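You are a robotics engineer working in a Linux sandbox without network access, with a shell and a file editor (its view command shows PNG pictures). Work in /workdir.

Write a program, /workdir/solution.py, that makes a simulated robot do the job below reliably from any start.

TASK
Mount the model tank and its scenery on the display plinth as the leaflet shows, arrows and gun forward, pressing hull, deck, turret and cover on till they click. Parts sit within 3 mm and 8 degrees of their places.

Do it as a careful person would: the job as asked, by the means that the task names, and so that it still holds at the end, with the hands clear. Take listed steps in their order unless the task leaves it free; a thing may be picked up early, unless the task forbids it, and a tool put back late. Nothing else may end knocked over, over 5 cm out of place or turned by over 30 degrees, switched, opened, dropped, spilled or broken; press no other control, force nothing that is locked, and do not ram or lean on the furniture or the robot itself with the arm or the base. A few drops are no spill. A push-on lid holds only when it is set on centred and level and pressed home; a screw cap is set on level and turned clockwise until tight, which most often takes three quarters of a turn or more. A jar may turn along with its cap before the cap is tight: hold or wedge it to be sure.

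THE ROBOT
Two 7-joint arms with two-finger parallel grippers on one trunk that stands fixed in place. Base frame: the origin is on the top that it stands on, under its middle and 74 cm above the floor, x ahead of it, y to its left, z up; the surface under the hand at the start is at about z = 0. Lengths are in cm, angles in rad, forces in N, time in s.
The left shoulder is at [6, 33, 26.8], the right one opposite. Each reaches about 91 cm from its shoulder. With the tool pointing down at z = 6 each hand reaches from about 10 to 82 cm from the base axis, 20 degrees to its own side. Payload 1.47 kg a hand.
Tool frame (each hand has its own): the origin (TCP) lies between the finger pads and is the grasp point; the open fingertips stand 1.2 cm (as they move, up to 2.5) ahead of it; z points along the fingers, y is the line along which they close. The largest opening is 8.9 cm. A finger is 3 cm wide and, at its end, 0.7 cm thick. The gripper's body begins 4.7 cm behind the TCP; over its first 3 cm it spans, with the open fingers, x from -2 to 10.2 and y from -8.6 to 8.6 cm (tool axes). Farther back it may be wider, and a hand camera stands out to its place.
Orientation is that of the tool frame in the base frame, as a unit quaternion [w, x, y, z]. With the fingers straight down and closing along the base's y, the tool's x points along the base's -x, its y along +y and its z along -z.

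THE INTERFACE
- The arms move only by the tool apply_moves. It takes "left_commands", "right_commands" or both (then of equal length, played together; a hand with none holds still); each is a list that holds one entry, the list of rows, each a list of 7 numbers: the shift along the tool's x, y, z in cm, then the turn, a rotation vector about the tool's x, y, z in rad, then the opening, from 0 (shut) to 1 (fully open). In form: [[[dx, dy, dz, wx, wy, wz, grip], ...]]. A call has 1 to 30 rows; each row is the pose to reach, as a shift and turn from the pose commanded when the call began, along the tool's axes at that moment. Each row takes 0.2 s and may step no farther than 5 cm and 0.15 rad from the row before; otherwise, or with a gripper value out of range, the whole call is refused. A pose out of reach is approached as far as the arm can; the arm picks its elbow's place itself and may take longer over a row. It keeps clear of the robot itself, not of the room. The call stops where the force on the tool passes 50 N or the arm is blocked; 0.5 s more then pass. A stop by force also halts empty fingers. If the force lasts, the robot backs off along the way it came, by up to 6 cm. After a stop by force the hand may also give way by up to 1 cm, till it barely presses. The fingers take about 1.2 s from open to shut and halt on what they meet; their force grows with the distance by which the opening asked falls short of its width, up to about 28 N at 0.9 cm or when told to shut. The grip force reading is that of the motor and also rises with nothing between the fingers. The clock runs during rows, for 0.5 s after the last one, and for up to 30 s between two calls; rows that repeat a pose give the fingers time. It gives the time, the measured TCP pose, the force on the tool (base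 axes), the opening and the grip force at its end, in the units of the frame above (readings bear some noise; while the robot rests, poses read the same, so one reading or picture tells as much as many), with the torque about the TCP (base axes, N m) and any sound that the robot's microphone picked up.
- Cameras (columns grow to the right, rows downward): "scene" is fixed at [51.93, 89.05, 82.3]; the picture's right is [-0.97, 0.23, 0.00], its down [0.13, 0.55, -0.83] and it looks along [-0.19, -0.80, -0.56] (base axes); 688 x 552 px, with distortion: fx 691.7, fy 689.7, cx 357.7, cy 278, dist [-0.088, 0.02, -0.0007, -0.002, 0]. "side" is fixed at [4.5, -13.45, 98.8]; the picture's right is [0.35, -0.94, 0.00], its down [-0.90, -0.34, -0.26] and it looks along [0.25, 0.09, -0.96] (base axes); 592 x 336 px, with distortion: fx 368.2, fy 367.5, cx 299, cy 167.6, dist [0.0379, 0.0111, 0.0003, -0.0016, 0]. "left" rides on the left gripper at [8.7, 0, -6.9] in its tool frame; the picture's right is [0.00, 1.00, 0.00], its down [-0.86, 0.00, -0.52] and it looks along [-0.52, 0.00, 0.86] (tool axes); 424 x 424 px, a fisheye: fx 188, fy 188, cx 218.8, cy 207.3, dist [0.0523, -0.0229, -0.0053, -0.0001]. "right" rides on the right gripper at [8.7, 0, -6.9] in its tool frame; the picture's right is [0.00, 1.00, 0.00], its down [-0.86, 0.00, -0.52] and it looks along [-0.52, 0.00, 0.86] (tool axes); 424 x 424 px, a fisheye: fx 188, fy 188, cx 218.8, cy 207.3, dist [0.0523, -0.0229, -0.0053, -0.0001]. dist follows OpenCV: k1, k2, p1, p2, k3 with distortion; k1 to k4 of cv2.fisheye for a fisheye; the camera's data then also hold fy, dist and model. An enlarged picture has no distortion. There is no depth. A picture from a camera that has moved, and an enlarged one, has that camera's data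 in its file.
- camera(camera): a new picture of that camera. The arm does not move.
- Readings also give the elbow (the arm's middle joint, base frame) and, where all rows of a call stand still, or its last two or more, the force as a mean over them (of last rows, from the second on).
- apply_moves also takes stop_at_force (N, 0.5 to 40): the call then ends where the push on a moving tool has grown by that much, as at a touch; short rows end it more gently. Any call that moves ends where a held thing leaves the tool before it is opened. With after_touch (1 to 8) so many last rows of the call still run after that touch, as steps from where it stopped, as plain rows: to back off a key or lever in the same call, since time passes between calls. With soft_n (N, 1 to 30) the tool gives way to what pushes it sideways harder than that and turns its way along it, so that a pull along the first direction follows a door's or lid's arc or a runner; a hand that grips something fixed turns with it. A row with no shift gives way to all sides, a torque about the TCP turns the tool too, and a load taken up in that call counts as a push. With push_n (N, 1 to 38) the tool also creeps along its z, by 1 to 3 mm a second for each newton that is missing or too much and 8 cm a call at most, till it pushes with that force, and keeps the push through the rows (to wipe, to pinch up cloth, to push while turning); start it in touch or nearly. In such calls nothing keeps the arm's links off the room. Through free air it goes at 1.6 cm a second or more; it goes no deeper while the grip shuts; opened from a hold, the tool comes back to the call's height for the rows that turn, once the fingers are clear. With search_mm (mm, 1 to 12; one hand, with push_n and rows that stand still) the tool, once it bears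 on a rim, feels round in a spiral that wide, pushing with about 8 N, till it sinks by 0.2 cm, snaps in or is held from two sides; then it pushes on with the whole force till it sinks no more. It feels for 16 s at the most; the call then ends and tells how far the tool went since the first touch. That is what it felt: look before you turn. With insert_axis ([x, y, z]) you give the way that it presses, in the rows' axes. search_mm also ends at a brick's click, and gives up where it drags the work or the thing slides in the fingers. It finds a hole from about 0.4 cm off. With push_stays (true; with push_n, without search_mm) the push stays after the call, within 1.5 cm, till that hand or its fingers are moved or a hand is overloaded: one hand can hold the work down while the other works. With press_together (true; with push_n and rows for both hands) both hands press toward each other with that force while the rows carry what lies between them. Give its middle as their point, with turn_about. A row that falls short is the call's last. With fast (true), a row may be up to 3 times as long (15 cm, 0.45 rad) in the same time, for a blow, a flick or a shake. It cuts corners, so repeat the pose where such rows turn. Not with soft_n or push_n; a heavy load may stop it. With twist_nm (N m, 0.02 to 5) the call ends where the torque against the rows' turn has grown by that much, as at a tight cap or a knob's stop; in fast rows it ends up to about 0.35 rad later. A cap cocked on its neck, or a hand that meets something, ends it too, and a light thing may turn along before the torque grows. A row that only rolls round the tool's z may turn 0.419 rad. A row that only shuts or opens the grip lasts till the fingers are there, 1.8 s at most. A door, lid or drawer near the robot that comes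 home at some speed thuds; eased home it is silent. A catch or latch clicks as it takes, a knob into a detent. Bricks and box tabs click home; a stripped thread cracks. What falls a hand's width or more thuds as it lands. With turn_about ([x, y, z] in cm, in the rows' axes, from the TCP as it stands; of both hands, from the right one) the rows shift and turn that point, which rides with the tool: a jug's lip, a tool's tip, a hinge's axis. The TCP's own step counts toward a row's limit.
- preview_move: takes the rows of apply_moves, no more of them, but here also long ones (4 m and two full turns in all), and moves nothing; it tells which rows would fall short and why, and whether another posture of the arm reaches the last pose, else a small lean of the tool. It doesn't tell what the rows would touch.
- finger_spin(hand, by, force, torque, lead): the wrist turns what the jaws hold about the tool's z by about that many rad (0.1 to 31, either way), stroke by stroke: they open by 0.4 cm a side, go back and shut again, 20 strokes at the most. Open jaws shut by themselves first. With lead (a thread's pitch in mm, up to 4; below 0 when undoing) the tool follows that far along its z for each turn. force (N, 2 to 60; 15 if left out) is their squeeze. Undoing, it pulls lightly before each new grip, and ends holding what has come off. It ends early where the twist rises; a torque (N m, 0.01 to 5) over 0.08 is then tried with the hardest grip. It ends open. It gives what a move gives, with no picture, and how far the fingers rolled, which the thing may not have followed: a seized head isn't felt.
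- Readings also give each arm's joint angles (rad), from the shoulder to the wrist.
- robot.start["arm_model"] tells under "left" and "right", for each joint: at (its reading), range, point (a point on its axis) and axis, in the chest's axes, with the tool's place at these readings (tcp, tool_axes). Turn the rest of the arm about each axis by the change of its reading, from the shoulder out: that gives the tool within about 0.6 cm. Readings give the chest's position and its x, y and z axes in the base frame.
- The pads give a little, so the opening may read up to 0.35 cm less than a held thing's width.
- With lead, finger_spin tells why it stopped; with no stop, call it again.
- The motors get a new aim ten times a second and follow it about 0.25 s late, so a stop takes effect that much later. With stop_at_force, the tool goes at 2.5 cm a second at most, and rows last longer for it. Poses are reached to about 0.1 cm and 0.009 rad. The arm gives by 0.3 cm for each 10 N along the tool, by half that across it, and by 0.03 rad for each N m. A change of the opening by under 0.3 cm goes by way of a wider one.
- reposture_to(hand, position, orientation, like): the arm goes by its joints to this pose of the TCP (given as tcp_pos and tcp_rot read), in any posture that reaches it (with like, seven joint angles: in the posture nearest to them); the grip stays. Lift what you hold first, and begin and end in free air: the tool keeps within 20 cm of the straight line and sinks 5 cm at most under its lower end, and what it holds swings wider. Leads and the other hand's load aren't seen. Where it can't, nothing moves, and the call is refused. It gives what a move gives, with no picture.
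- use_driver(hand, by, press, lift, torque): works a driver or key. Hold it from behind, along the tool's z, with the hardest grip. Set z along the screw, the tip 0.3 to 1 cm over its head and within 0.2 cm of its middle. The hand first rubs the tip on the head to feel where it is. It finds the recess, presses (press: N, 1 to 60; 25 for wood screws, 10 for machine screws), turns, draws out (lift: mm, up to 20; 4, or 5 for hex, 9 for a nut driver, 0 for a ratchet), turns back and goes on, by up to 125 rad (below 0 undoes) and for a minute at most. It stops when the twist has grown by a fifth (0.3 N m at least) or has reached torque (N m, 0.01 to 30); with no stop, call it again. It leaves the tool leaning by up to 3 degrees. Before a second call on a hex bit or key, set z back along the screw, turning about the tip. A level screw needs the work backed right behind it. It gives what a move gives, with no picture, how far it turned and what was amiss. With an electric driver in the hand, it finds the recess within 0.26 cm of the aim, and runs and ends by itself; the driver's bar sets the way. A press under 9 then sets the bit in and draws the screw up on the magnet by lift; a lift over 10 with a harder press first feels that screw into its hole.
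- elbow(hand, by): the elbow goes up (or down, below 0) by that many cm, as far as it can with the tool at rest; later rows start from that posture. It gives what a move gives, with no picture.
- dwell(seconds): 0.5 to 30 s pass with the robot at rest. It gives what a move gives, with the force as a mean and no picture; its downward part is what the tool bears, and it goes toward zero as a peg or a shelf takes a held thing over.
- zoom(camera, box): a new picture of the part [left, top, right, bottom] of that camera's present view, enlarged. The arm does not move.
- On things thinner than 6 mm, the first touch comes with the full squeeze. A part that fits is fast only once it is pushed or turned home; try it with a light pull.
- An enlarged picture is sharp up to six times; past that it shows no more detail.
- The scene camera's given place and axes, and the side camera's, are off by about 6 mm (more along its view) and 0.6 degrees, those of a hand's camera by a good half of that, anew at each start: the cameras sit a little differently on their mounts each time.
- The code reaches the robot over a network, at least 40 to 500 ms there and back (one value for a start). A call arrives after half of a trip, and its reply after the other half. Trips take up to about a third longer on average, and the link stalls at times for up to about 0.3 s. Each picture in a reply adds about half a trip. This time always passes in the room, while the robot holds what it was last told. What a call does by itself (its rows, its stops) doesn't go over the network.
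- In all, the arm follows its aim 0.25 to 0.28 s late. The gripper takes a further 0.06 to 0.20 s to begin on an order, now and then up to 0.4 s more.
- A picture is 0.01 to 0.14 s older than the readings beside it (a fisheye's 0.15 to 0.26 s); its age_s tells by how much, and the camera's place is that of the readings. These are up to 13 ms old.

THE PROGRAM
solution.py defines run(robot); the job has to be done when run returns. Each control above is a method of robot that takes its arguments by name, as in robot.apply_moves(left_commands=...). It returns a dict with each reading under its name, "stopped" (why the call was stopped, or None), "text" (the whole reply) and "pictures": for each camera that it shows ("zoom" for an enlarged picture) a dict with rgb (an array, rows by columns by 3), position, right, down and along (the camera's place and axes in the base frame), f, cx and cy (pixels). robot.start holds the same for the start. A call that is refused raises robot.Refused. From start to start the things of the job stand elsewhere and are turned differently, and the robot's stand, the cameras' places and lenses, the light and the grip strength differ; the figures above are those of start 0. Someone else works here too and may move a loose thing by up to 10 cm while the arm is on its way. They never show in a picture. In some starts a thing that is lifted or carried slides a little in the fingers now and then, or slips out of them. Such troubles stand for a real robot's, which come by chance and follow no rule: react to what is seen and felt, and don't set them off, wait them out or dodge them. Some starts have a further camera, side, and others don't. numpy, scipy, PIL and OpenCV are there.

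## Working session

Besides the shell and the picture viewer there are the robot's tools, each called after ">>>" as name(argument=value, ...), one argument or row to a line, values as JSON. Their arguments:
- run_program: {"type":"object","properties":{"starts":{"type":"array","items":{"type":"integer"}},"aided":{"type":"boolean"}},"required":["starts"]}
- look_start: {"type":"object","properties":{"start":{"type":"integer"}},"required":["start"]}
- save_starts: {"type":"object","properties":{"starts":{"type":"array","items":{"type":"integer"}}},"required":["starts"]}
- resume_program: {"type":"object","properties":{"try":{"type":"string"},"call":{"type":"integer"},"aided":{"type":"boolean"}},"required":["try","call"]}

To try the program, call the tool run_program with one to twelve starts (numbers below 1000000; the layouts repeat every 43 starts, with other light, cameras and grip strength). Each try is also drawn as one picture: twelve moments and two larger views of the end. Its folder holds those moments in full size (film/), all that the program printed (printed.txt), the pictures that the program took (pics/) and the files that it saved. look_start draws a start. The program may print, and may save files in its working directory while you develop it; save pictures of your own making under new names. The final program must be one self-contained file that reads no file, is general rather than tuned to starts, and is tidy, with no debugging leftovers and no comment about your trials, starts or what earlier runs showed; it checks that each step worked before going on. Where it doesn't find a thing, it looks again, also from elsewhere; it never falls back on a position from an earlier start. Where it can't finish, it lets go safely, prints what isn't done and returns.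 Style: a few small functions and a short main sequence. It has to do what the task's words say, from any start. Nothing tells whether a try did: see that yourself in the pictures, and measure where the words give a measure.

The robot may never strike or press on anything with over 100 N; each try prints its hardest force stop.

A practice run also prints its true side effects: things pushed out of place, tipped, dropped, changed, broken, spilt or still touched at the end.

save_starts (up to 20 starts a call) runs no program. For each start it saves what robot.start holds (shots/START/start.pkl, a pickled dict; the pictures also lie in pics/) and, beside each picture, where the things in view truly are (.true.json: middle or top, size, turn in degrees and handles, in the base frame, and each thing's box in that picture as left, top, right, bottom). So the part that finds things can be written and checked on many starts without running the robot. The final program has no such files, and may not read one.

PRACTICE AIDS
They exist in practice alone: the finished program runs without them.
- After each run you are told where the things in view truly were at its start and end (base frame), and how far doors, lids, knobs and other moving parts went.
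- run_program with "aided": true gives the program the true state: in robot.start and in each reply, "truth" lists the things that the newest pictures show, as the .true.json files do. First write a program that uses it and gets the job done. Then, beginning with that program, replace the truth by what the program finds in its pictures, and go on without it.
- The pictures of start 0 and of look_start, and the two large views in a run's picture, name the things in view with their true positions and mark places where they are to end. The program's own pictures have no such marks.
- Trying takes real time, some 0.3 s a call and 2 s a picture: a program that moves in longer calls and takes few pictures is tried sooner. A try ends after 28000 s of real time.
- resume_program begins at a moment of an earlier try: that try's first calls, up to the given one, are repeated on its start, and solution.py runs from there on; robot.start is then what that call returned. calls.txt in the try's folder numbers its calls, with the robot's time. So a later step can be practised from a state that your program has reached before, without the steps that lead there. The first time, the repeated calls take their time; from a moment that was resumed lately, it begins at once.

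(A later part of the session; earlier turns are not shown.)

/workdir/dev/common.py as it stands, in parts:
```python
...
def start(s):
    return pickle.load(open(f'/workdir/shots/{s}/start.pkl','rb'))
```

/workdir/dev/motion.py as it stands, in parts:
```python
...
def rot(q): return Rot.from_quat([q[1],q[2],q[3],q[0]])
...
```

>>> resume_program(
  try="009_start8",
  call=116,
  aided=true,
)

```text
start 8: the program ran to its end; ended at 279 s after 50 calls; force stops 0; side effects: dc deck is still touched; picture: runs/011_start8/film.png
truly, at the start (base frame, cm): display plinth middle [27.2, -6.6, 1.2], turned -97.0 degrees; miniature brick wall middle [45.6, 15.1, 1.2], turned -115.0 degrees; name plate middle [43.7, 5.4, 1.0], turned 83.0 degrees; miniature fir tree middle [34.2, 16.3, 2.1], turned -7.0 degrees; miniature oil drums middle [50.4, 4.9, 0.9], turned 111.0 degrees; tracked lower hull middle [34.4, -22.9, 0.9], turned -15.0 degrees; model deck middle [38.7, -9.1, 0.5], turned 61.0 degrees; model turret middle [39.6, -34.0, 0.7], turned 30.0 degrees; clear display cover middle [30.0, 9.1, 2.9], turned 4.0 degrees; toy tank carton middle [67.0, 29.1, 15.0], turned -92.0 degrees; toy tank carton middle [67.0, 29.5, 5.0], turned -89.0 degrees; display case leaflet middle [64.2, -9.9, 13.3], turned -91.0 degrees; commander figure middle [45.0, 46.0, 1.7], turned -90.0 degrees; turret roof middle [36.5, 45.1, 0.8], turned -84.0 degrees; toy turret middle [27.0, 45.1, 1.0], turned -95.0 degrees
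truly, at the end (base frame, cm): display plinth middle [26.8, -6.1, 1.2], turned -97.0 degrees; miniature brick wall middle [29.4, 0.9, 2.5], turned -97.0 degrees; name plate middle [45.3, 5.3, 0.4], turned 99.0 degrees; miniature fir tree middle [27.1, -14.2, 3.4], turned 173.0 degrees; miniature oil drums middle [24.5, -13.8, 2.2], turned -97.0 degrees; tracked lower hull middle [26.7, -6.9, 3.5], turned -97.0 degrees; model deck middle [26.7, -6.9, 4.6], turned -97.0 degrees; model turret middle [39.6, -34.0, 0.7], turned 30.0 degrees; clear display cover middle [30.0, 9.0, 2.9], turned 4.0 degrees; toy tank chassis middle [28.5, 62.5, 3.0], turned -90.0 degrees; display case leaflet middle [64.2, -9.9, 13.3], turned -91.0 degrees; toy turret middle [27.0, 45.1, 1.0], turned -95.0 degrees; turret roof middle [36.5, 45.1, 0.8], turned -84.0 degrees; wheel rest middle [27.0, 84.0, 0.9], turned -90.0 degrees; front axle with wheels middle [27.0, 86.6, 2.1], turned -90.0 degrees; commander figure middle [45.0, 46.0, 1.7], turned -90.0 degrees
0.07, 0.11, 0.07] [0.0, 0.02, 0.0] None 
[0.   0.   1.16] tcp [0.09 0.01 0.75] [0.01, 0.0, 0.23] [0.04, 0.03, -0.03] None 
[0.   0.   1.16] tcp [ 0.02 -0.02  0.64] [0.33, -0.26, 0.54] [-0.04, 0.05, 0.0] None 
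[0.   0.   1.16] tcp [ 0.02 -0.02  0.55] [-0.13, -0.08, -0.48] [-0.05, 0.0, -0.01] None 
[0.   0.   1.16] tcp [0.07 0.03 0.42] [0.11, -0.19, -0.35] [0.05, -0.01, 0.02] None 
[0.   0.   1.16] tcp [0.06 0.01 0.35] [0.28, -0.06, -0.46] [-0.01, 0.02, -0.03] None 
[0.   0.   1.16] tcp [0.08 0.01 0.22] [0.11, 0.13, -0.55] [-0.03, -0.02, 0.04] None 
[('linth', [26.8, -6.1, 1.2], 0), (' hull', [26.7, -6.9, 3.2], 0), (' deck', [26.7, -6.9, 4.3], 0)]
[0.   0.   1.16] tcp [0.08 0.04 0.34] [-0.06, -0.22, -0.4] [0.02, -0.01, -0.02] None 
[0.   0.   1.16] tcp [0.08 0.03 0.46] [-0.11, 0.2, -0.57] [-0.01, -0.03, -0.03] None 
[0.   0.   1.16] tcp [0.07 0.03 0.47] [-0.01, 0.15, -0.38] [-0.02, -0.01, 0.0] None 
[0.   0.   1.16] tcp [0.   0.   0.57] [-0.14, -0.62, -0.65] [-0.04, -0.01, 0.0] None 
[0.   0.   1.16] tcp [ 0.03 -0.07  0.63] [-1.3, -0.2, 0.4] [0.0, -0.02, 0.0] None 
[0.   0.   1.16] tcp [ 0.03 -0.07  0.64] [-0.44, -0.29, 0.2] [-0.03, 0.01, -0.02] None 
[0.   0.   1.16] tcp [ 0.03 -0.06  0.66] [-1.29, -0.69, 2.69] [0.03, 0.04, -0.02] None 
[0.   0.   1.16] tcp [ 0.02 -0.06  0.77] [-0.75, -0.76, 2.91] [-0.02, 0.02, -0.02] None 
[0.   0.   1.16] tcp [ 0.01 -0.07  0.77] [-1.92, -2.24, 5.62] [-0.03, 0.06, -0.01] None 
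[0.   0.   1.16] tcp [ 0.01 -0.07  0.77] [-1.82, -2.09, 5.56] [-0.06, 0.05, 0.0] None 
[0.   0.   1.16] tcp [ 0.01 -0.07  0.77] [-1.51, -1.85, 5.42] [-0.04, 0.06, 0.01] None 
[0.   0.   1.16] tcp [ 0.01 -0.07  0.77] [-1.06, -1.3, 3.34] [-0.01, 0.05, -0.02] None 
[0.   0.   1.16] tcp [ 0.01 -0.07  0.77] [-0.55, 0.19, 0.28] [-0.03, -0.01, 0.01] None 
[0.   0.   1.16] tcp [ 0.   -0.05  0.63] [0.14, -0.26, 0.35] [0.01, -0.02, -0.01] None 
[0.   0.   1.16] tcp [ 0.03 -0.06  0.54] [-0.12, 0.16, -0.7] [0.01, -0.02, 0.01] None 
[0.   0.   1.16] tcp [-0.02 -0.07  0.47] [-0.3, -0.9, -0.06] [-0.06, -0.02, 0.01] None 
[0.   0.   1.16] tcp [-0.01 -0.07  0.33] [0.11, 0.0, -0.23] [0.01, 0.03, 0.02] None 
[0.   0.   1.16] tcp [-0.02 -0.04  0.12] [-0.3, -0.07, -0.33] [0.01, -0.01, 0.02] None 
[0.   0.   1.16] tcp [-0.01 -0.04  0.05] [-0.02, -0.14, -0.51] [-0.02, -0.01, -0.01] None 
[0.   0.   1.16] tcp [ 0.1  -0.03 -0.03] [-0.33, 0.05, -0.55] [0.03, -0.02, 0.02] None 
[('linth', [26.8, -6.1, 1.2], 0), (' hull', [26.7, -6.9, 3.5], 0), (' deck', [26.7, -6.9, 4.6], 0)]
```

```bash
cd /workdir; cat runs/011_start8/printed.txt | cut -c1-200 | head -40
```

```text
[0.  0.  0.3] tcp [0.07 0.03 0.29] [-0.35, 0.04, -0.18] [0.01, -0.01, 0.04] None 
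[0.  0.  0.6] tcp [-0.03 -0.01  0.59] [0.48, 0.45, -0.52] [0.02, -0.02, 0.0] None 
[0.   0.   0.68] tcp [-0.03 -0.01  0.58] [-0.11, 0.2, -0.13] [-0.02, -0.01, 0.0] None 
[0.   0.   0.76] tcp [0.05 0.01 0.7 ] [0.3, 0.91, 0.14] [0.04, -0.02, 0.03] None 
[0.   0.   0.84] tcp [ 0.03 -0.    0.74] [0.28, 0.72, 1.99] [0.07, -0.02, -0.03] None 
[0.   0.   0.92] tcp [0.02 0.01 0.82] [-0.56, 0.4, 0.76] [0.16, -0.12, -0.03] snap 
[0. 0. 1.] tcp [0.02 0.01 0.82] [-0.24, 0.15, 0.29] [0.14, -0.1, -0.01] None 
[0.   0.   1.08] tcp [0.02 0.01 0.83] [-1.04, -1.26, 2.99] [0.13, -0.11, -0.03] None 
[0.   0.   1.16] tcp [-0.   -0.01  0.83] [-1.17, -1.31, 4.86] [0.12, -0.06, 0.06] pop 
open
[0.   0.   1.16] tcp [ 0.01 -0.01  0.82] [-0.17, -0.46, 0.08] [0.01, -0.03, 0.02] None 
[0.   0.   1.16] tcp [ 0.14  0.07 -0.93] None [-0.04, 0.0, -0.03] None 
[0.   0.   1.16] tcp [-1.39  0.09 -0.92] [-0.01, 0.05, 0.03] [-0.04, -0.03, -0.02] None 
[('linth', [26.8, -6.2, 1.2], 0), (' hull', [26.7, -7.1, 2.7], 0), (' deck', [26.7, -7.0, 3.8], 0)]
[0.   0.   1.16] tcp [-1.42 -0.01  0.19] None [0.03, 0.02, 0.0] None stopped in row 14 (right hand): the forc
[0.   0.   1.16] tcp [-1.46 -0.03  0.2 ] [-1.21, -1.86, 4.74] [0.01, 0.0, -0.01] None 
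[0.   0.   1.16] tcp [-1.55 -0.08  0.22] [-1.33, -2.76, 9.47] [-0.11, 0.0, -0.03] None 
[0.   0.   1.16] tcp [-1.65 -0.12  0.2 ] [-2.34, -5.04, 19.29] [-0.14, 0.07, 0.01] None 
[0.   0.   1.16] tcp [-1.46  0.05  0.11] [-0.02, 0.27, 0.12] [0.01, -0.03, 0.0] None 
[('linth', [26.9, -6.1, 1.2], 0), (' hull', [26.7, -6.9, 2.7], 0), (' deck', [26.7, -6.9, 3.8], 0)]
[0.   0.   1.16] tcp [ 0.04  0.04 -0.99] None [-0.02, 0.0, -0.02] None 
[0.   0.   1.16] tcp [0.1  0.03 0.77] [0.07, 0.11, 0.07] [0.0, 0.02, 0.0] None 
[0.   0.   1.16] tcp [0.09 0.01 0.75] [0.01, 0.0, 0.23] [0.04, 0.03, -0.03] None 
[0.   0.   1.16] tcp [ 0.02 -0.02  0.64] [0.33, -0.26, 0.54] [-0.04, 0.05, 0.0] None 
[0.   0.   1.16] tcp [ 0.02 -0.02  0.55] [-0.13, -0.08, -0.48] [-0.05, 0.0, -0.01] None 
[0.   0.   1.16] tcp [0.07 0.03 0.42] [0.11, -0.19, -0.35] [0.05, -0.01, 0.02] None 
[0.   0.   1.16] tcp [0.06 0.01 0.35] [0.28, -0.06, -0.46] [-0.01, 0.02, -0.03] None 
[0.   0.   1.16] tcp [0.08 0.01 0.22] [0.11, 0.13, -0.55] [-0.03, -0.02, 0.04] None 
[('linth', [26.8, -6.1, 1.2], 0), (' hull', [26.7, -6.9, 3.2], 0), (' deck', [26.7, -6.9, 4.3], 0)]
[0.   0.   1.16] tcp [0.08 0.04 0.34] [-0.06, -0.22, -0.4] [0.02, -0.01, -0.02] None 
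[0.   0.   1.16] tcp [0.08 0.03 0.46] [-0.11, 0.2, -0.57] [-0.01, -0.03, -0.03] None 
[0.   0.   1.16] tcp [0.07 0.03 0.47] [-0.01, 0.15, -0.38] [-0.02, -0.01, 0.0] None 
[0.   0.   1.16] tcp [0.   0.   0.57] [-0.14, -0.62, -0.65] [-0.04, -0.01, 0.0] None 
[0.   0.   1.16] tcp [ 0.03 -0.07  0.63] [-1.3, -0.2, 0.4] [0.0, -0.02, 0.0] None 
[0.   0.   1.16] tcp [ 0.03 -0.07  0.64] [-0.44, -0.29, 0.2] [-0.03, 0.01, -0.02] None 
[0.   0.   1.16] tcp [ 0.03 -0.06  0.66] [-1.29, -0.69, 2.69] [0.03, 0.04, -0.02] None 
[0.   0.   1.16] tcp [ 0.02 -0.06  0.77] [-0.75, -0.76, 2.91] [-0.02, 0.02, -0.02] None 
[0.   0.   1.16] tcp [ 0.01 -0.07  0.77] [-1.92, -2.24, 5.62] [-0.03, 0.06, -0.01] None 
[0.   0.   1.16] tcp [ 0.01 -0.07  0.77] [-1.82, -2.09, 5.56] [-0.06, 0.05, 0.0] None 
[0.   0.   1.16] tcp [ 0.01 -0.07  0.77] [-1.51, -1.85, 5.42] [-0.04, 0.06, 0.01] None 
```

```bash
cd /workdir; cat dev/motion.py > solution.py; cat >> solution.py <<'E'
def run(robot):
    tot=np.zeros(3)
    def mv(d,g=0,n=1,hold=0,w=(0,0,0),**kw):
        d=np.array(d,float); tot[:]+=d
        o=robot.apply_moves(right_commands=[[[*map(float,d*min(1,i/n)),*w,g] for i in range(1,n+1+hold)]],**kw)
        return o
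    def tr(): print([(t['name'][-5:],t['centre'],t['tilt']) for t in robot.camera(camera='right')['truth'] if t['name'][-4:] in('inth','hull','deck')])
    R=rot(robot.start['right_tcp_rot']); p0=np.array(robot.start['right_tcp_pos'])
    def rep(o): print(tot.round(2),'tcp',R.inv().apply(o['right_tcp_pos']-p0).round(2),(R.inv()*rot(o['right_tcp_rot'])).as_rotvec().round(3),o.get('right_mean force'),o['right_torque'],o.get('heard'),(o['stopped'] or '')[:40]); return o
    rep(mv((0,0,0),hold=3))
    for up in (0,.2,.5,1.5):
        print('down')
        for i in range(40):
            o=rep(mv((0,0,.07),hold=2))
            if o.get('heard') or o['right_mean force'][2]>14: break
        print('up')
        for i in range(20):
            o=rep(mv((0,0,-.07),hold=2))
            if o.get('heard') or i>7: break
        tr(); rep(mv((0,0,-up),hold=2))
        if up>1: rep(mv((0,0,1),hold=2))
    print('\n'*50+'.'*3000)
E
```

```text
(no output)
```

>>> resume_program(
  try="009_start8",
  call=91,
  aided=true,
)

```text
start 8: the program ran to its end; ended at 260 s after 89 calls; force stops 0; side effects: dc hull is still touched; picture: runs/012_start8/film.png
truly, at the start (base frame, cm): display plinth middle [27.2, -6.6, 1.2], turned -97.0 degrees; miniature brick wall middle [45.6, 15.1, 1.2], turned -115.0 degrees; name plate middle [43.7, 5.4, 1.0], turned 83.0 degrees; miniature fir tree middle [34.2, 16.3, 2.1], turned -7.0 degrees; miniature oil drums middle [50.4, 4.9, 0.9], turned 111.0 degrees; tracked lower hull middle [34.4, -22.9, 0.9], turned -15.0 degrees; model deck middle [38.7, -9.1, 0.5], turned 61.0 degrees; model turret middle [39.6, -34.0, 0.7], turned 30.0 degrees; clear display cover middle [30.0, 9.1, 2.9], turned 4.0 degrees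; toy tank carton middle [67.0, 29.1, 15.0], turned -92.0 degrees; toy tank carton middle [67.0, 29.5, 5.0], turned -89.0 degrees; display case leaflet middle [64.2, -9.9, 13.3], turned -91.0 degrees; commander figure middle [45.0, 46.0, 1.7], turned -90.0 degrees; turret roof middle [36.5, 45.1, 0.8], turned -84.0 degrees; toy turret middle [27.0, 45.1, 1.0], turned -95.0 degrees
truly, at the end (base frame, cm): display plinth middle [26.9, -6.3, 1.8], turned -97.0 degrees; miniature brick wall middle [29.5, 0.6, 3.1], turned -97.0 degrees; name plate middle [45.3, 5.3, 0.4], turned 99.0 degrees; miniature fir tree middle [27.2, -14.6, 4.0], turned 173.0 degrees; miniature oil drums middle [24.6, -14.1, 2.8], turned -97.0 degrees; tracked lower hull middle [26.8, -7.2, 3.3], turned -98.0 degrees; model deck middle [38.7, -9.1, 0.5], turned 61.0 degrees; model turret middle [39.6, -34.0, 0.7], turned 30.0 degrees; clear display cover middle [30.0, 9.0, 2.9], turned 4.0 degrees; toy tank chassis middle [28.5, 62.5, 3.0], turned -90.0 degrees; display case leaflet middle [64.2, -9.9, 13.3], turned -91.0 degrees; toy turret middle [27.0, 45.1, 1.0], turned -95.0 degrees; turret roof middle [36.5, 45.1, 0.8], turned -84.0 degrees; commander figure middle [45.0, 46.0, 1.7], turned -90.0 degrees
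................................................................................................................................................................................................................................................................................................................................................................................................................................................................................................................................................................................................................................................................................................................................................................................................................................................................................................................................................................................................................................................................................................................................................................................................................................................................................................................................................................................................................................................................................................................................................................................................................................................................................................................................................................................................................................................................................................................................................................................................................................................................................................................................................................................................................................................................................................................................................................................................................................................................................................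...................................................................................................
```

```bash
cd /workdir; cat runs/012_start8/printed.txt | cut -c1-130 | grep -v '^$' | sed 's/  */ /g' | head -110
```

```text
[0. 0. 0.] tcp [-0.03 0.03 0.03] [-0.001 0.002 0. ] [-0.26, 0.02, -0.2] [0.01, -0.01, 0.04] None 
down
[0. 0. 0.07] tcp [-0.01 0.03 0.14] [-0.001 0.002 0. ] [0.2, 0.03, 0.11] [0.03, 0.02, -0.04] None 
[0. 0. 0.14] tcp [-0.01 0.03 0.14] [-0.001 0.002 0. ] [0.2, -0.12, -0.06] [-0.04, -0.01, 0.0] None 
[0. 0. 0.21] tcp [-0.01 0.06 0.26] [-0.001 0.002 0. ] [0.09, 0.37, -0.16] [-0.03, 0.0, 0.02] None 
[0. 0. 0.28] tcp [0.02 0.05 0.37] [-0.003 0.003 0. ] [0.34, -0.38, -0.5] [-0.07, -0.02, 0.0] None 
[0. 0. 0.35] tcp [0.1 0.08 0.38] [-0.001 0.002 0. ] [0.26, -0.13, -0.35] [0.01, 0.02, 0.01] None 
[0. 0. 0.42] tcp [0.1 0.08 0.38] [-0.001 0.002 0. ] [-0.33, 0.14, -0.38] [0.01, 0.0, 0.01] None 
[0. 0. 0.49] tcp [0.11 0.05 0.47] [-0.001 0.002 0. ] [-0.09, 0.21, -0.17] [0.01, -0.01, 0.04] None 
[0. 0. 0.56] tcp [0.1 0.05 0.61] [ 0.001 -0.002 -0. ] [0.47, -0.39, -0.66] [0.25, -0.1, 0.01] snap 
up
[0. 0. 0.49] tcp [0.06 0.02 0.58] [ 0. 0.003 -0.006] [-0.27, -0.35, -0.57] [0.3, -0.12, 0.0] None 
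[0. 0. 0.42] tcp [0.03 0.01 0.54] [ 0. 0.006 -0.003] [-0.27, -0.54, -0.86] [0.27, -0.11, 0.02] None 
[0. 0. 0.35] tcp [0.03 0.01 0.5 ] [-0.001 0.01 -0.003] [0.03, -0.11, -1.62] [0.15, -0.02, -0.01] None 
[0. 0. 0.28] tcp [-0.02 0.12 0.38] [-0.002 0.014 -0.003] [0.17, -0.12, -0.99] [-0.02, 0.02, -0.04] pop 
[('linth', [26.9, -6.4, 1.2], 0), (' hull', [26.8, -7.2, 2.9], 1), (' deck', [38.7, -9.1, 0.5], 0)]
[0. 0. 0.28] tcp [0.07 0.12 0.4 ] [-0.001 0.004 -0.003] [-0.06, 0.32, -0.31] [0.01, -0.02, 0.01] None 
down
[0. 0. 0.35] tcp [0.07 0.12 0.4 ] [-0.001 0.004 -0.003] [0.3, 0.24, -0.36] [-0.01, -0.02, 0.04] None 
[0. 0. 0.42] tcp [0.05 0.13 0.52] [ 0.002 0.004 -0.003] [0.11, 0.17, 1.14] [0.03, -0.02, -0.03] None 
[0. 0. 0.49] tcp [0.06 0.14 0.53] [ 0.002 0.004 -0.003] [0.27, -0.1, 0.91] [0.03, -0.03, -0.02] None 
[0. 0. 0.56] tcp [0.03 0.1 0.64] [ 0.003 -0. -0.003] [-0.28, -0.02, 0.14] [0.27, -0.13, -0.01] snap 
up
[0. 0. 0.49] tcp [-0.06 0.02 0.54] [-0.001 0.007 -0.006] [-0.6, 0.44, -0.86] [0.3, -0.07, 0.06] None 
[0. 0. 0.42] tcp [0.03 0.11 0.5 ] [ 0.001 0.011 -0.003] [0.67, -0.1, -1.64] [0.14, -0.1, -0.08] None 
[0. 0. 0.35] tcp [0.02 0.13 0.47] [-0.001 0.013 -0.003] [-0.03, -0.21, -2.24] [0.06, -0.04, -0.04] None 
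[0. 0. 0.28] tcp [0.06 0.16 0.45] [-0.002 0.017 -0.003] [-0.16, -0.25, -2.67] [0.02, -0.02, 0.02] None 
[0. 0. 0.21] tcp [0.05 0.08 0.33] [-0.002 0.017 -0.003] [0.06, -0.32, -3.51] [-0.04, -0.04, 0.01] None 
[0. 0. 0.14] tcp [0.05 0.08 0.33] [-0.002 0.017 -0.003] [0.33, -0.05, -3.79] [-0.04, 0.02, -0.03] None 
[0. 0. 0.07] tcp [0.07 0.09 0.24] [-0.002 0.017 -0.003] [0.31, 0.21, -3.79] [-0.02, 0.02, -0.02] None 
[0. 0. 0.] tcp [0.07 0.09 0.23] [-0.002 0.017 -0.003] [-0.31, 0.07, -3.46] [-0.01, 0.0, -0.01] None 
[ 0. 0. -0.07] tcp [0.07 0.11 0.15] [-0.002 0.017 -0.003] [0.27, -0.05, -3.54] [-0.05, -0.02, 0.01] None 
[('linth', [26.9, -6.5, 1.7], 1), (' hull', [26.8, -7.3, 3.2], 1), (' deck', [38.7, -9.1, 0.5], 0)]
[ 0. 0. -0.27] tcp [ 0.06 0.09 -0.06] [-0.002 0.017 -0.003] [-0.19, -0.04, -3.88] [-0.03, 0.0, 0.04] None 
down
[ 0. 0. -0.2] tcp [ 0.06 0.1 -0.06] [-0.002 0.017 -0.003] [0.08, 0.26, -3.71] [-0.05, -0.01, 0.0] None 
[ 0. 0. -0.13] tcp [0.05 0.09 0.09] [-0.002 0.017 -0.003] [-0.31, -0.13, -3.58] [-0.02, 0.01, -0.01] None 
[ 0. 0. -0.06] tcp [-0.04 0.1 0.1 ] [-0.002 0.017 -0.003] [-0.22, -0.07, -3.38] [-0.05, -0.01, 0.02] None 
[0. 0. 0.01] tcp [0.08 0.09 0.21] [-0.002 0.017 -0.003] [0.12, -0.06, -3.86] [-0.07, 0.02, 0.02] None 
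[0. 0. 0.08] tcp [0.08 0.09 0.21] [-0.002 0.017 -0.003] [-0.19, -0.01, -3.76] [0.0, 0.03, 0.0] None 
[0. 0. 0.15] tcp [0.1 0.14 0.34] [-0.002 0.017 -0.003] [0.07, 0.3, -3.88] [-0.05, -0.02, -0.01] None 
[0. 0. 0.22] tcp [0.1 0.14 0.34] [-0.002 0.017 -0.003] [-0.07, -0.02, -3.89] [-0.04, -0.01, -0.02] None 
[0. 0. 0.29] tcp [0.03 0.13 0.43] [-0. 0.016 -0.003] [-0.08, -0.01, -3.0] [0.02, -0.02, 0.02] None 
[0. 0. 0.36] tcp [0.01 0.11 0.48] [ 0.001 0.011 -0.003] [0.02, 0.37, -1.96] [0.17, -0.09, -0.01] None 
[0. 0. 0.43] tcp [0.04 0.1 0.54] [ 0.002 0.01 -0.003] [-0.07, -0.38, -1.33] [0.23, -0.07, -0.02] None 
[0. 0. 0.5] tcp [0.03 0.1 0.55] [ 0.002 0.007 -0.003] [-0.18, -0.77, -0.58] [0.28, -0.14, -0.02] None 
[0. 0. 0.57] tcp [0. 0.06 0.6 ] [ 0. 0.003 -0.003] [-0.71, -0.93, 1.52] [0.48, -0.15, -0.01] None 
[0. 0. 0.64] tcp [-0.02 0.05 0.62] [ 0. 0.003 -0.003] [-0.35, -1.36, 2.19] [0.47, -0.12, 0.0] None 
[0. 0. 0.71] tcp [-0.02 0.05 0.62] [ 0. 0.003 -0.003] [-0.21, -1.4, 2.45] [0.49, -0.12, -0.01] None 
[0. 0. 0.78] tcp [-0.02 0.04 0.62] [ 0. 0.003 -0.003] [-0.91, -0.57, 4.78] [0.47, -0.06, -0.01] None 
[0. 0. 0.85] tcp [-0.02 0.04 0.62] [ 0. 0.003 -0.003] [-1.68, -1.52, 7.67] [0.3, -0.01, -0.05] None 
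[0. 0. 0.92] tcp [-0.02 0.04 0.62] [-0.001 0.004 -0.003] [-1.4, -1.6, 7.37] [0.32, -0.02, -0.01] None 
[0. 0. 0.99] tcp [-0.02 0.03 0.63] [-0.001 0.004 -0.003] [-2.2, -2.78, 10.41] [0.28, 0.06, -0.03] None 
[0. 0. 1.06] tcp [-0.03 0.03 0.63] [-0.001 0.004 -0.003] [-2.65, -3.19, 12.95] [0.25, 0.05, -0.05] None 
[0. 0. 1.13] tcp [-0.13 -0.03 0.64] [ 0. 0.006 -0.003] [-2.18, -2.97, 14.57] [0.16, 0.1, 0.05] None 
up
[0. 0. 1.06] tcp [-0.13 -0.02 0.64] [ 0. 0.006 -0.003] [-0.05, -2.65, 11.42] [0.17, 0.08, 0.06] None 
[0. 0. 0.99] tcp [-0.13 -0.02 0.64] [ 0. 0.006 -0.003] [0.86, -1.68, 8.59] [0.2, 0.09, 0.04] None 
[0. 0. 0.92] tcp [-0.13 -0.02 0.64] [-0.001 0.007 -0.003] [1.07, -2.8, 7.23] [0.2, 0.03, 0.02] None 
[0. 0. 0.85] tcp [-0.13 -0.02 0.64] [-0.001 0.007 -0.003] [0.98, -2.95, 7.1] [0.22, 0.04, 0.08] None 
[0. 0. 0.78] tcp [-0.1 0.05 0.64] [0.001 0.008 0. ] [0.85, -0.29, 2.37] [0.22, 0.0, -0.06] None 
[0. 0. 0.71] tcp [-0.09 0.06 0.64] [-0.001 0.007 -0.001] [0.78, 1.18, 2.64] [0.32, 0.0, -0.08] None 
[0. 0. 0.64] tcp [0.02 0.14 0.64] [-0.002 0.009 -0.003] [0.59, 0.11, 1.22] [0.28, -0.03, -0.02] None 
[0. 0. 0.57] tcp [0.03 0.15 0.6 ] [-0.002 0.011 -0.003] [0.24, -0.46, -1.29] [0.19, -0.05, -0.03] None 
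[0. 0. 0.5] tcp [0.01 0.14 0.6 ] [-0.002 0.011 -0.003] [-0.14, -0.8, -1.9] [0.14, -0.04, 0.02] None 
[('linth', [26.9, -6.4, 1.2], 0), (' hull', [26.8, -7.2, 2.7], 0), (' deck', [38.7, -9.1, 0.5], 0)]
[0. 0. 0.] tcp [0.04 0.11 0.21] [-0.003 0.019 -0.003] [-0.05, -0.21, -3.84] [-0.06, -0.01, 0.0] None 
down
[0. 0. 0.07] tcp [0.03 0.12 0.21] [-0.002 0.017 -0.003] [0.12, 0.42, -3.63] [-0.01, 0.01, 0.01] None 
[0. 0. 0.14] tcp [0.05 0.12 0.33] [-0.002 0.017 -0.003] [0.09, -0.11, -3.32] [-0.05, 0.0, -0.01] None 
[0. 0. 0.21] tcp [0.04 0.12 0.33] [-0.002 0.017 -0.003] [0.03, 0.24, -3.55] [-0.01, -0.01, 0.05] None 
[0. 0. 0.28] tcp [0.02 0.12 0.46] [-0.002 0.017 -0.003] [0.12, -0.11, -3.52] [-0.06, -0.02, 0.02] None 
[0. 0. 0.35] tcp [0.01 0.11 0.55] [-0.002 0.014 -0.003] [-0.08, 0.22, -3.06] [0.04, 0.01, -0.01] None 
[0. 0. 0.42] tcp [0.01 0.12 0.55] [-0.002 0.014 -0.003] [0.45, -0.11, -3.42] [0.01, -0.02, -0.01] None 
[0. 0. 0.49] tcp [-0.01 0.11 0.6 ] [-0.002 0.011 -0.003] [0.04, 0.39, -2.36] [0.15, -0.01, -0.02] None 
[0. 0. 0.56] tcp [-0. 0.09 0.64] [-0.002 0.009 -0.003] [-0.22, -0.5, -1.0] [0.23, -0.07, 0.0] None 
[0. 0. 0.63] tcp [-0. 0.09 0.64] [-0.002 0.009 -0.003] [0.0, -0.55, -0.56] [0.27, -0.04, -0.03] None 
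[0. 0. 0.7] tcp [-0.08 0.07 0.66] [-0.001 0.01 -0.003] [0.1, 0.65, 1.85] [0.24, -0.02, 0.03] None 
[0. 0. 0.77] tcp [-0.08 0.07 0.66] [-0.001 0.01 -0.003] [0.2, 1.13, 5.4] [0.16, 0.02, -0.03] None 
[0. 0. 0.84] tcp [-0.08 0.07 0.66] [-0.002 0.009 -0.003] [-0.33, -0.37, 8.21] [0.17, 0.02, 0.05] None 
[0. 0. 0.91] tcp [-0.08 0.07 0.67] [-0.002 0.009 -0.003] [-1.19, -1.3, 10.61] [0.18, 0.01, 0.04] None 
[0. 0. 0.98] tcp [-0.09 0.06 0.67] [-0.002 0.009 -0.006] [-3.67, -0.18, 10.95] [0.16, 0.04, -0.01] None 
[0. 0. 1.05] tcp [-0.09 0.06 0.67] [-0.002 0.009 -0.006] [-4.68, -1.01, 13.93] [0.18, 0.03, 0.03] None 
[0. 0. 1.12] tcp [-0.09 0.06 0.67] [-0.002 0.009 -0.006] [-2.95, -2.55, 15.99] [0.08, 0.04, 0.05] None 
up
[0. 0. 1.05] tcp [-0.09 0.06 0.67] [-0.002 0.009 -0.006] [-2.36, -2.19, 13.33] [0.12, 0.04, 0.05] None 
[0. 0. 0.98] tcp [-0.09 0.06 0.67] [-0.002 0.009 -0.006] [-2.0, -2.26, 13.56] [0.11, 0.06, 0.04] None 
[0. 0. 0.91] tcp [-0.09 0.05 0.67] [-0.002 0.009 -0.006] [-3.7, 0.03, 11.06] [0.16, 0.04, 0.0] None 
[0. 0. 0.84] tcp [-0.09 0.06 0.67] [-0.001 0.01 -0.006] [-0.53, -0.2, 7.73] [0.18, 0.01, 0.06] None 
[0. 0. 0.77] tcp [-0.09 0.06 0.67] [-0.001 0.01 -0.006] [0.03, 0.69, 5.22] [0.17, -0.01, 0.02] None 
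[0. 0. 0.7] tcp [-0.06 0.07 0.67] [-0.001 0.01 -0.006] [0.58, 1.76, 2.74] [0.18, 0.01, 0.05] None 
[0. 0. 0.63] tcp [-0.06 0.07 0.67] [-0.001 0.01 -0.006] [0.41, 1.41, 2.58] [0.22, 0.01, 0.02] None 
[0. 0. 0.56] tcp [0.07 0.11 0.65] [-0.002 0.011 -0.003] [-0.38, 0.23, 1.09] [0.19, -0.05, -0.02] None 
[0. 0. 0.49] tcp [0.08 0.09 0.64] [-0.002 0.009 -0.003] [-0.19, 0.13, -2.27] [0.0, -0.03, 0.02] None 
[('linth', [26.9, -6.5, 1.2], 0), (' hull', [26.8, -7.3, 2.7], 0), (' deck', [38.7, -9.1, 0.5], 0)]
[ 0. 0. -1.01] tcp [ 0. 0.09 -1.02] [ 0.001 0.008 -0.006] [-0.2, -0.02, -3.31] [-0.03, 0.01, 0.04] None 
[ 0. 0. -0.01] tcp [-0.05 0.11 0.03] [ 0.002 0.004 -0.006] [-0.13, 0.24, -3.88] [0.0, 0.06, -0.02] None 
..................................................................................................................................
```

```bash
cd /workdir; cat dev/motion.py > solution.py; cat >> solution.py <<'E'
def run(robot):
    tot=np.zeros(3); log=open('log.txt','w')
    def pr(*a): print(*a,file=log,flush=True)
    def mv(d,g=0,n=1,hold=0,w=(0,0,0),**kw):
        d=np.array(d,float); tot[:]+=d
        o=robot.apply_moves(right_commands=[[[*map(float,d*min(1,i/n)),*w,g] for i in range(1,n+1+hold)]],**kw)
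        return o
    def tr(): pr([(t['name'][-5:],t['centre'],t['tilt']) for t in robot.camera(camera='right')['truth'] if t['name'][-4:] in('inth','hull','deck')])
    R=rot(robot.start['right_tcp_rot']); p0=np.array(robot.start['right_tcp_pos'])
    def rep(o): pr(R.inv().apply(o['right_tcp_pos']-p0).round(2),o.get('right_mean force'),o['right_torque'],o.get('heard') or '',(o['stopped'] or '')[:20]); return o
    rep(mv((0,0,.3),hold=2)); rep(mv((0,0,.33),hold=2))
    pr('open'); rep(mv((0,0,0),.55)); rep(mv((0,0,-1),.55)); rep(mv((0,0,0),0,hold=6)); tr()
    rep(mv((0,0,.25),hold=2))
    for i in range(22):
        o=rep(mv((0,0,.08),hold=2))
        if o['right_mean force'][2]>25: break
    rep(mv((0,0,-1.5),0,hold=2)); tr()
    o=mv((0,0,0),.6); p=R.inv().apply(o['right_tcp_pos']-p0); rep(mv(np.array([0,0,-1])-p,.6)); rep(mv((0,0,1.75),.6,hold=2)); rep(mv((0,0,0),0,hold=8))
    for i in range(7): rep(mv((0,0,-.1),0,hold=3))
    tr()
E
```

```text
(no output)
```

>>> resume_program(
  try="009_start8",
  call=116,
  aided=true,
)

```text
start 8: the program ran to its end; ended at 261 s after 40 calls; force stops 0; side effects: dc deck is still touched; picture: runs/013_start8/film.png
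truly, at the start (base frame, cm): display plinth middle [27.2, -6.6, 1.2], turned -97.0 degrees; miniature brick wall middle [45.6, 15.1, 1.2], turned -115.0 degrees; name plate middle [43.7, 5.4, 1.0], turned 83.0 degrees; miniature fir tree middle [34.2, 16.3, 2.1], turned -7.0 degrees; miniature oil drums middle [50.4, 4.9, 0.9], turned 111.0 degrees; tracked lower hull middle [34.4, -22.9, 0.9], turned -15.0 degrees; model deck middle [38.7, -9.1, 0.5], turned 61.0 degrees; model turret middle [39.6, -34.0, 0.7], turned 30.0 degrees; clear display cover middle [30.0, 9.1, 2.9], turned 4.0 degrees; toy tank carton middle [67.0, 29.1, 15.0], turned -92.0 degrees; toy tank carton middle [67.0, 29.5, 5.0], turned -89.0 degrees; display case leaflet middle [64.2, -9.9, 13.3], turned -91.0 degrees; commander figure middle [45.0, 46.0, 1.7], turned -90.0 degrees; turret roof middle [36.5, 45.1, 0.8], turned -84.0 degrees; toy turret middle [27.0, 45.1, 1.0], turned -95.0 degrees
truly, at the end (base frame, cm): display plinth middle [26.8, -6.2, 1.2], turned -97.0 degrees; miniature brick wall middle [29.4, 0.7, 2.5], turned -97.0 degrees; name plate middle [45.3, 5.3, 0.4], turned 99.0 degrees; miniature fir tree middle [27.2, -14.4, 3.4], turned 173.0 degrees; miniature oil drums middle [24.6, -14.0, 2.2], turned -97.0 degrees; tracked lower hull middle [26.7, -7.1, 3.4], turned -97.0 degrees; model deck middle [26.7, -7.1, 4.5], turned -97.0 degrees; model turret middle [39.6, -34.0, 0.7], turned 30.0 degrees; clear display cover middle [30.0, 9.0, 2.9], turned 4.0 degrees; toy tank chassis middle [28.5, 62.5, 3.0], turned -90.0 degrees; display case leaflet middle [64.2, -9.9, 13.3], turned -91.0 degrees; toy turret middle [27.0, 45.1, 1.0], turned -95.0 degrees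; turret roof middle [36.5, 45.1, 0.8], turned -84.0 degrees; wheel rest middle [27.0, 84.0, 0.9], turned -90.0 degrees; front axle with wheels middle [27.0, 86.6, 2.1], turned -90.0 degrees; commander figure middle [45.0, 46.0, 1.7], turned -90.0 degrees
```

```bash
cd /workdir; cat runs/013_start8/log.txt | sed 's/  */ /g'
```

```text
[0.07 0.03 0.29] [-0.35, 0.04, -0.18] [0.01, -0.01, 0.04] 
[ 0.01 -0.01 0.59] [0.4, 0.11, -0.28] [0.01, -0.01, 0.0] 
open
[ 0.01 -0.01 0.6 ] [-0.25, -0.05, -0.01] [-0.03, 0.0, 0.0] 
[ 0.06 0.04 -0.33] None [0.05, 0.01, -0.03] 
[ 0.04 0.02 -0.36] [-0.15, -0.04, 0.07] [0.04, 0.03, 0.04] 
[('linth', [26.8, -6.3, 1.2], 0), (' hull', [26.7, -7.1, 2.7], 0), (' deck', [26.7, -7.0, 3.9], 0)]
[ 0.04 0.01 -0.16] [0.07, 0.28, -0.16] [-0.02, 0.01, 0.02] 
[ 0.06 -0.09 -0.16] [-0.16, 0.05, -0.01] [0.01, 0.0, -0.01] 
[ 0.02 -0. -0.05] [0.02, 0.09, -0.08] [0.04, 0.01, 0.0] 
[0.04 0. 0.04] [-0.11, 0.5, -0.26] [-0.02, 0.01, 0.01] 
[0.04 0. 0.04] [-0.16, 0.07, -0.08] [0.0, -0.02, -0.03] 
[ 0.02 -0.01 0.08] [-0.15, 0.04, 1.46] [0.0, 0.0, 0.03] 
[0.12 0.04 0.19] [-0.31, -0.07, 2.86] [-0.01, -0.02, 0.0] snap 
[0.11 0.03 0.19] [-0.16, 0.06, 3.1] [0.02, -0.01, 0.01] 
[0.11 0.03 0.2 ] [-1.0, -1.56, 5.79] [0.01, 0.0, -0.03] 
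[0.11 0.03 0.2 ] [-2.52, -2.23, 8.92] [0.0, 0.0, 0.0] 
[ 0.04 -0.03 0.2 ] [-2.0, -1.68, 10.15] [0.0, -0.04, 0.01] 
[ 0.04 -0.03 0.2 ] [-3.23, -2.13, 12.65] [-0.05, 0.03, -0.03] 
[ 0.04 -0.04 0.2 ] [-2.67, -1.78, 12.85] [-0.05, 0.01, -0.01] 
[-0.02 -0.07 0.21] [-3.75, -3.82, 15.86] [-0.07, 0.05, -0.04] 
[-0.02 -0.06 0.21] [-2.38, -5.0, 17.67] [-0.13, 0.05, 0.0] 
[-0.03 -0.06 0.21] [-2.53, -4.38, 17.26] [-0.14, -0.01, -0.04] 
[-0.01 -0.03 0.21] [-2.73, -3.59, 19.24] [-0.15, 0.04, -0.14] 
[-0.01 -0.02 0.21] [-6.06, -3.32, 21.96] [-0.13, 0.09, -0.06] 
[-0.04 -0.03 0.21] [-6.27, -3.85, 24.14] [-0.18, 0.15, -0.12] 
[-0.06 -0.05 0.22] [-6.27, -5.4, 26.98] [-0.13, 0.15, -0.03] pop 
[ 0.13 0.02 -0.17] [-0.24, 0.02, -0.2] [-0.01, -0.01, 0.0] 
[('linth', [26.9, -6.2, 1.2], 0), (' hull', [26.8, -7.0, 2.7], 0), (' deck', [26.8, -7.0, 3.8], 0)]
[-0.03 -0.01 -1.04] None [-0.01, -0.01, -0.01] 
[-0.11 -0.04 0.71] [0.28, 0.03, -0.51] [0.01, -0.01, -0.02] 
[-0.11 -0.04 0.7 ] [0.03, 0.19, 0.16] [0.02, 0.01, -0.02] 
[-0.1 -0.06 0.58] [0.01, -0.29, 0.48] [-0.02, -0.01, -0.01] 
[-0.02 -0.05 0.5 ] [0.28, 0.81, -0.61] [0.04, 0.0, 0.02] 
[-0.03 -0.05 0.44] [0.06, 0.38, -0.32] [0.05, 0.01, 0.01] 
[-0.05 -0.05 0.34] [-0.01, -0.23, -0.27] [-0.03, 0.01, -0.02] 
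[-0.05 -0.05 0.23] [-0.13, -0.14, -0.57] [0.01, 0.01, 0.01] 
[-0.02 -0.04 0.18] [-0.06, -0.02, -0.53] [-0.01, -0.01, -0.02] 
[-0.04 -0.02 -0.03] [-0.04, 0.0, -0.29] [-0.01, 0.0, 0.02] 
[('linth', [26.8, -6.2, 1.2], 0), (' hull', [26.7, -7.1, 3.4], 0), (' deck', [26.7, -7.1, 4.5], 0)]
```

```bash
cd /workdir; cat dev/motion.py > solution.py; cat >> solution.py <<'E'
def run(robot):
    tot=np.zeros(3); out=[]
    def mv(d,g=0,n=1,hold=0,w=(0,0,0),**kw):
        d=np.array(d,float); tot[:]+=d
        o=robot.apply_moves(right_commands=[[[*map(float,d*min(1,i/n)),*w,g] for i in range(1,n+1+hold)]],**kw)
        out.append([*tot,*o['right_tcp_pos'],*o['right_tcp_rot'],*o['right_joint angles']])
        return o
    mv((0,0,-2))
    for i in range(30): mv((0.02,0.01,-.02))
    for i in range(30): mv((-0.02,-0.01,.02))
    rng=np.random.default_rng(0)
    for i in range(15):
        d=rng.uniform(-1,1,3); mv(d); mv(-d)
    for i in range(15):
        d=rng.uniform(-1,1,3); mv(d); mv(-d+[0.02,0.01,-.02])
    np.save('q.npy',np.array(out))
E
```

```text
(no output)
```

>>> resume_program(
  try="009_start8",
  call=116,
  aided=true,
)

```text
start 8: the program ran to its end; ended at 307 s after 121 calls; force stops 0; side effects: dc deck is still touched; picture: runs/014_start8/film.png
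truly, at the start (base frame, cm): display plinth middle [27.2, -6.6, 1.2], turned -97.0 degrees; miniature brick wall middle [45.6, 15.1, 1.2], turned -115.0 degrees; name plate middle [43.7, 5.4, 1.0], turned 83.0 degrees; miniature fir tree middle [34.2, 16.3, 2.1], turned -7.0 degrees; miniature oil drums middle [50.4, 4.9, 0.9], turned 111.0 degrees; tracked lower hull middle [34.4, -22.9, 0.9], turned -15.0 degrees; model deck middle [38.7, -9.1, 0.5], turned 61.0 degrees; model turret middle [39.6, -34.0, 0.7], turned 30.0 degrees; clear display cover middle [30.0, 9.1, 2.9], turned 4.0 degrees; toy tank carton middle [67.0, 29.1, 15.0], turned -92.0 degrees; toy tank carton middle [67.0, 29.5, 5.0], turned -89.0 degrees; display case leaflet middle [64.2, -9.9, 13.3], turned -91.0 degrees; commander figure middle [45.0, 46.0, 1.7], turned -90.0 degrees; turret roof middle [36.5, 45.1, 0.8], turned -84.0 degrees; toy turret middle [27.0, 45.1, 1.0], turned -95.0 degrees
truly, at the end (base frame, cm): display plinth middle [26.8, -6.1, 1.2], turned -97.0 degrees; miniature brick wall middle [29.4, 0.9, 2.5], turned -97.0 degrees; name plate middle [45.3, 5.3, 0.4], turned 99.0 degrees; miniature fir tree middle [27.2, -14.2, 3.4], turned 173.0 degrees; miniature oil drums middle [24.6, -13.8, 2.2], turned -97.0 degrees; tracked lower hull middle [26.8, -6.9, 2.7], turned -97.0 degrees; model deck middle [26.5, -7.4, 7.0], turned -97.0 degrees; model turret middle [39.6, -34.0, 0.7], turned 30.0 degrees; clear display cover middle [30.0, 9.0, 2.9], turned 4.0 degrees; toy tank chassis middle [28.5, 62.5, 3.0], turned -90.0 degrees; display case leaflet middle [64.2, -9.9, 13.3], turned -91.0 degrees; toy turret middle [27.0, 45.1, 1.0], turned -95.0 degrees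; turret roof middle [36.5, 45.1, 0.8], turned -84.0 degrees; wheel rest middle [27.0, 84.0, 0.9], turned -90.0 degrees; front axle with wheels middle [27.0, 86.6, 2.1], turned -90.0 degrees; commander figure middle [45.0, 46.0, 1.7], turned -90.0 degrees
```

```bash
cd /workdir; python3 - <<'E'
import numpy as np,sys
sys.path.insert(0,'dev'); from motion import *
a=np.load('runs/014_start8/q.npy'); R=rot(a[0,6:10])
np.set_printoptions(suppress=True,linewidth=200)
for i,r in enumerate(a):
    if i%2==0: print(i,(r[:3]-a[0,:3]).round(2),(R.inv().apply(r[3:6]-a[0,3:6])-(r[:3]-a[0,:3])).round(2),((r[10:]-a[0,10:])*1000).round().astype(int))
print(a[0,10:])
E
```

```text
0 [0. 0. 0.] [0. 0. 0.] [0 0 0 0 0 0 0]
2 [ 0.04  0.02 -0.04] [-0.03 -0.05 -0.06] [ 0 -2 -2 -2  0  6  0]
4 [ 0.08  0.04 -0.08] [-0.07 -0.08 -0.11] [ 0 -6 -2 -2  0  9  0]
6 [ 0.12  0.06 -0.12] [-0.11 -0.09 -0.15] [ 0 -7 -2 -4  2 12 -2]
8 [ 0.16  0.08 -0.16] [-0.07 -0.08 -0.1 ] [  0 -11  -2   0   2  12  -2]
10 [ 0.2  0.1 -0.2] [-0.02 -0.06 -0.16] [ -2 -16  -2   2   2  16  -4]
12 [ 0.24  0.12 -0.24] [-0.07 -0.09 -0.13] [ -2 -16  -2   2   2  16  -4]
14 [ 0.28  0.14 -0.28] [-0.02  0.02 -0.06] [  0 -21   0   7   3  16  -2]
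16 [ 0.32  0.16 -0.32] [ 0.05  0.02 -0.11] [  0 -27  -2   9   3  19  -4]
18 [ 0.36  0.18 -0.36] [-0.    0.   -0.08] [  0 -27  -2   9   3  19  -4]
20 [ 0.4  0.2 -0.4] [-0.07 -0.03 -0.14] [  0 -28  -2   7   3  23  -4]
22 [ 0.44  0.22 -0.44] [-0.01 -0.01 -0.08] [ -2 -32  -2  10   3  23  -4]
24 [ 0.48  0.24 -0.48] [-0.05 -0.03 -0.04] [ -2 -32  -2  10   3  23  -4]
26 [ 0.52  0.26 -0.52] [-0.08 -0.06 -0.1 ] [ -2 -35  -2  10   3  26  -4]
28 [ 0.56  0.28 -0.56] [-0.12 -0.08 -0.17] [ -2 -39  -2   9   3  30  -5]
30 [ 0.6  0.3 -0.6] [-0.07 -0.07 -0.1 ] [ -2 -41  -2  12   5  30  -5]
32 [ 0.56  0.28 -0.56] [-0.03 -0.05 -0.14] [ -2 -41  -2  12   5  30  -5]
34 [ 0.52  0.26 -0.52] [ 0.01 -0.03 -0.18] [ -2 -41  -2  12   5  30  -5]
36 [ 0.48  0.24 -0.48] [-0.04 -0.04 -0.12] [ -2 -35   0  10   3  25  -5]
38 [ 0.44  0.22 -0.44] [-0.12 -0.05 -0.13] [ -2 -30   0   7   3  25  -4]
40 [ 0.4  0.2 -0.4] [-0.07 -0.03 -0.17] [ -2 -32   0   7   3  25  -4]
42 [ 0.36  0.18 -0.36] [-0.03 -0.01 -0.21] [ -2 -32   0   7   3  25  -4]
44 [ 0.32  0.16 -0.32] [-0.05 -0.12 -0.16] [ -4 -23   0   3   3  19  -5]
46 [ 0.28  0.14 -0.28] [-0.01 -0.06 -0.09] [ -4 -20   0   5   3  16  -5]
48 [ 0.24  0.12 -0.24] [ 0.03 -0.04 -0.14] [ -4 -20   0   5   3  16  -5]
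50 [ 0.2  0.1 -0.2] [-0.02 -0.06 -0.05] [ -4 -13   2   3   3  11  -4]
52 [ 0.16  0.08 -0.16] [-0.1  -0.06 -0.19] [ -4 -13   2  -2   2  14  -2]
54 [ 0.12  0.06 -0.12] [-0.06  0.05 -0.12] [ -2 -11   4   0   3  11   0]
56 [ 0.08  0.04 -0.08] [-0.1  -0.06 -0.15] [-4 -6  4 -4  2  9 -2]
58 [ 0.04  0.02 -0.04] [-0.04 -0.02 -0.05] [-4 -2  4 -2  2  6 -2]
60 [-0. -0.  0.] [-0.1  -0.14 -0.08] [-5  3  4 -5  2  4 -4]
62 [-0. -0.  0.] [-0.05 -0.07 -0.14] [-9  0  7 -4  3  6 -4]
64 [0. 0. 0.] [ 0.   -0.14 -0.09] [-14   0   9  -4   5   4  -7]
66 [0. 0. 0.] [-0.17 -0.12 -0.12] [-14   3  12  -7   5   4  -4]
68 [0. 0. 0.] [ 0.01 -0.11 -0.15] [ 36  -2 -40  -2 -16   4   9]
70 [0. 0. 0.] [-0.01 -0.15 -0.17] [ 33  -2 -38  -2 -16   4   9]
72 [0. 0. 0.] [-0.01  0.01 -0.19] [ 31  -6 -33   0 -12   6  10]
74 [0. 0. 0.] [-0.09 -0.04 -0.25] [ 28  -6 -30  -2 -12   7   9]
76 [0. 0. 0.] [-0.05  0.03 -0.13] [ 24  -6 -24   0 -11   4   9]
78 [0. 0. 0.] [-0.11 -0.04 -0.27] [ 21  -6 -21  -4  -9   7   7]
80 [0. 0. 0.] [-0.03 -0.05 -0.18] [ 17  -6 -19  -2  -9   4   5]
82 [0. 0. 0.] [-0.04 -0.04 -0.16] [ 14  -2 -16  -2  -7   4   5]
84 [0. 0. 0.] [-0.12 -0.05 -0.25] [ 14  -4 -12  -5  -7   6   5]
86 [0. 0. 0.] [-0.05  0.11 -0.18] [10 -7 -9  2 -4  4  5]
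88 [0. 0. 0.] [-0.11  0.01 -0.19] [ 9 -4 -7 -4 -4  4  5]
90 [0. 0. 0.] [-0.02  0.03 -0.17] [ 7 -6 -5  0 -4  4  3]
92 [ 0.02  0.01 -0.02] [-0.04 -0.08 -0.13] [ 3 -6 -3  0 -4  2  2]
94 [ 0.04  0.02 -0.04] [ 0.02  0.03 -0.17] [ 0 -9  0  2 -2  6  2]
96 [ 0.06  0.03 -0.06] [ 0.11  0.03 -0.14] [ -4 -13   2   5   2   6  -2]
98 [ 0.08  0.04 -0.08] [ 0.   -0.04 -0.11] [-7 -9  5  3  2  6 -2]
100 [ 0.1   0.05 -0.1 ] [ 0.   -0.1  -0.18] [-11 -13   9   2   2   9  -4]
102 [ 0.12  0.06 -0.12] [-0.04 -0.1  -0.18] [-14 -13  12   2   3   9  -4]
104 [ 0.14  0.07 -0.14] [-0.03 -0.04 -0.14] [-14 -14  14   3   3   9  -4]
106 [ 0.16  0.08 -0.16] [-0.01 -0.   -0.22] [ 31 -18 -33   5 -12  12   9]
108 [ 0.18  0.09 -0.18] [ 0.02 -0.02 -0.19] [ 28 -20 -30   5 -11  12   7]
110 [ 0.2  0.1 -0.2] [-0.02 -0.09 -0.15] [ 23 -18 -28   3 -11  12   3]
112 [ 0.22  0.11 -0.22] [-0.02 -0.1  -0.16] [ 19 -20 -24   5  -9  12   3]
114 [ 0.24  0.12 -0.24] [-0.02  0.01 -0.12] [ 17 -20 -17   7  -7  12   5]
116 [ 0.26  0.13 -0.26] [-0.07 -0.03 -0.07] [ 16 -20 -16   7  -5  11   3]
118 [ 0.28  0.14 -0.28] [-0.17 -0.11 -0.18] [ 14 -20 -14   3  -5  14   3]
120 [ 0.3   0.15 -0.3 ] [-0.05 -0.08 -0.18] [  9 -25 -12   7  -5  16   2]
[ 0.81  -0.209  0.089  2.714  0.042  0.642  2.557]
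```

```bash
cd /workdir; sed -n '114,128p' runs/011_start8/calls.txt; cat dev/motion.py > solution.py; cat >> solution.py <<'E'
def run(robot):
    tot=np.zeros(3); log=open('log.txt','w')
    def pr(*a): print(*a,file=log,flush=True)
    def mv(d,g=0,n=1,hold=0,w=(0,0,0),**kw):
        d=np.array(d,float); tot[:]+=d
        o=robot.apply_moves(right_commands=[[[*map(float,d*min(1,i/n)),*w,g] for i in range(1,n+1+hold)]],**kw)
        return o
    def tr(): pr([(t['name'][-5:],t['centre'],t['tilt']) for t in robot.camera(camera='right')['truth'] if t['name'][-4:] in('inth','hull','deck')])
    R=rot(robot.start['right_tcp_rot']); p0=np.array(robot.start['right_tcp_pos'])
    def rep(o,always=True):
        if always or o.get('heard') or abs(o['right_mean force'][2])>1: pr(R.inv().apply(o['right_tcp_pos']-p0).round(2),o.get('right_mean force'),o['right_torque'],o.get('heard') or '',(o['stopped'] or '')[:20])
        return o
    for d in [(0,0,.3)]*2+[(0,0,.08)]*14:
        o=rep(mv(d,hold=2),0)
        if o.get('heard')=='pop': break
    for k in range(4):
        pr('lift'); rep(mv((0,0,-2),n=10,hold=2)); tr(); rep(mv(np.array([0,0,.2])-tot,hold=2))
        for i in range(22):
            o=rep(mv((0,0,.08),hold=2),0)
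            if o['right_mean force'][2]>10 or o.get('heard')=='pop': break
E
```

```text
114 209.9 s zoom
115 211.0 s apply_moves
116 211.8 s apply_moves
117 213.0 s apply_moves
118 214.2 s apply_moves
119 215.4 s apply_moves
120 216.6 s apply_moves
121 217.7 s apply_moves
122 218.9 s apply_moves
123 220.1 s apply_moves
124 221.3 s apply_moves
125 222.6 s apply_moves
126 224.6 s apply_moves
127 225.3 s apply_moves
128 227.3 s apply_moves
```

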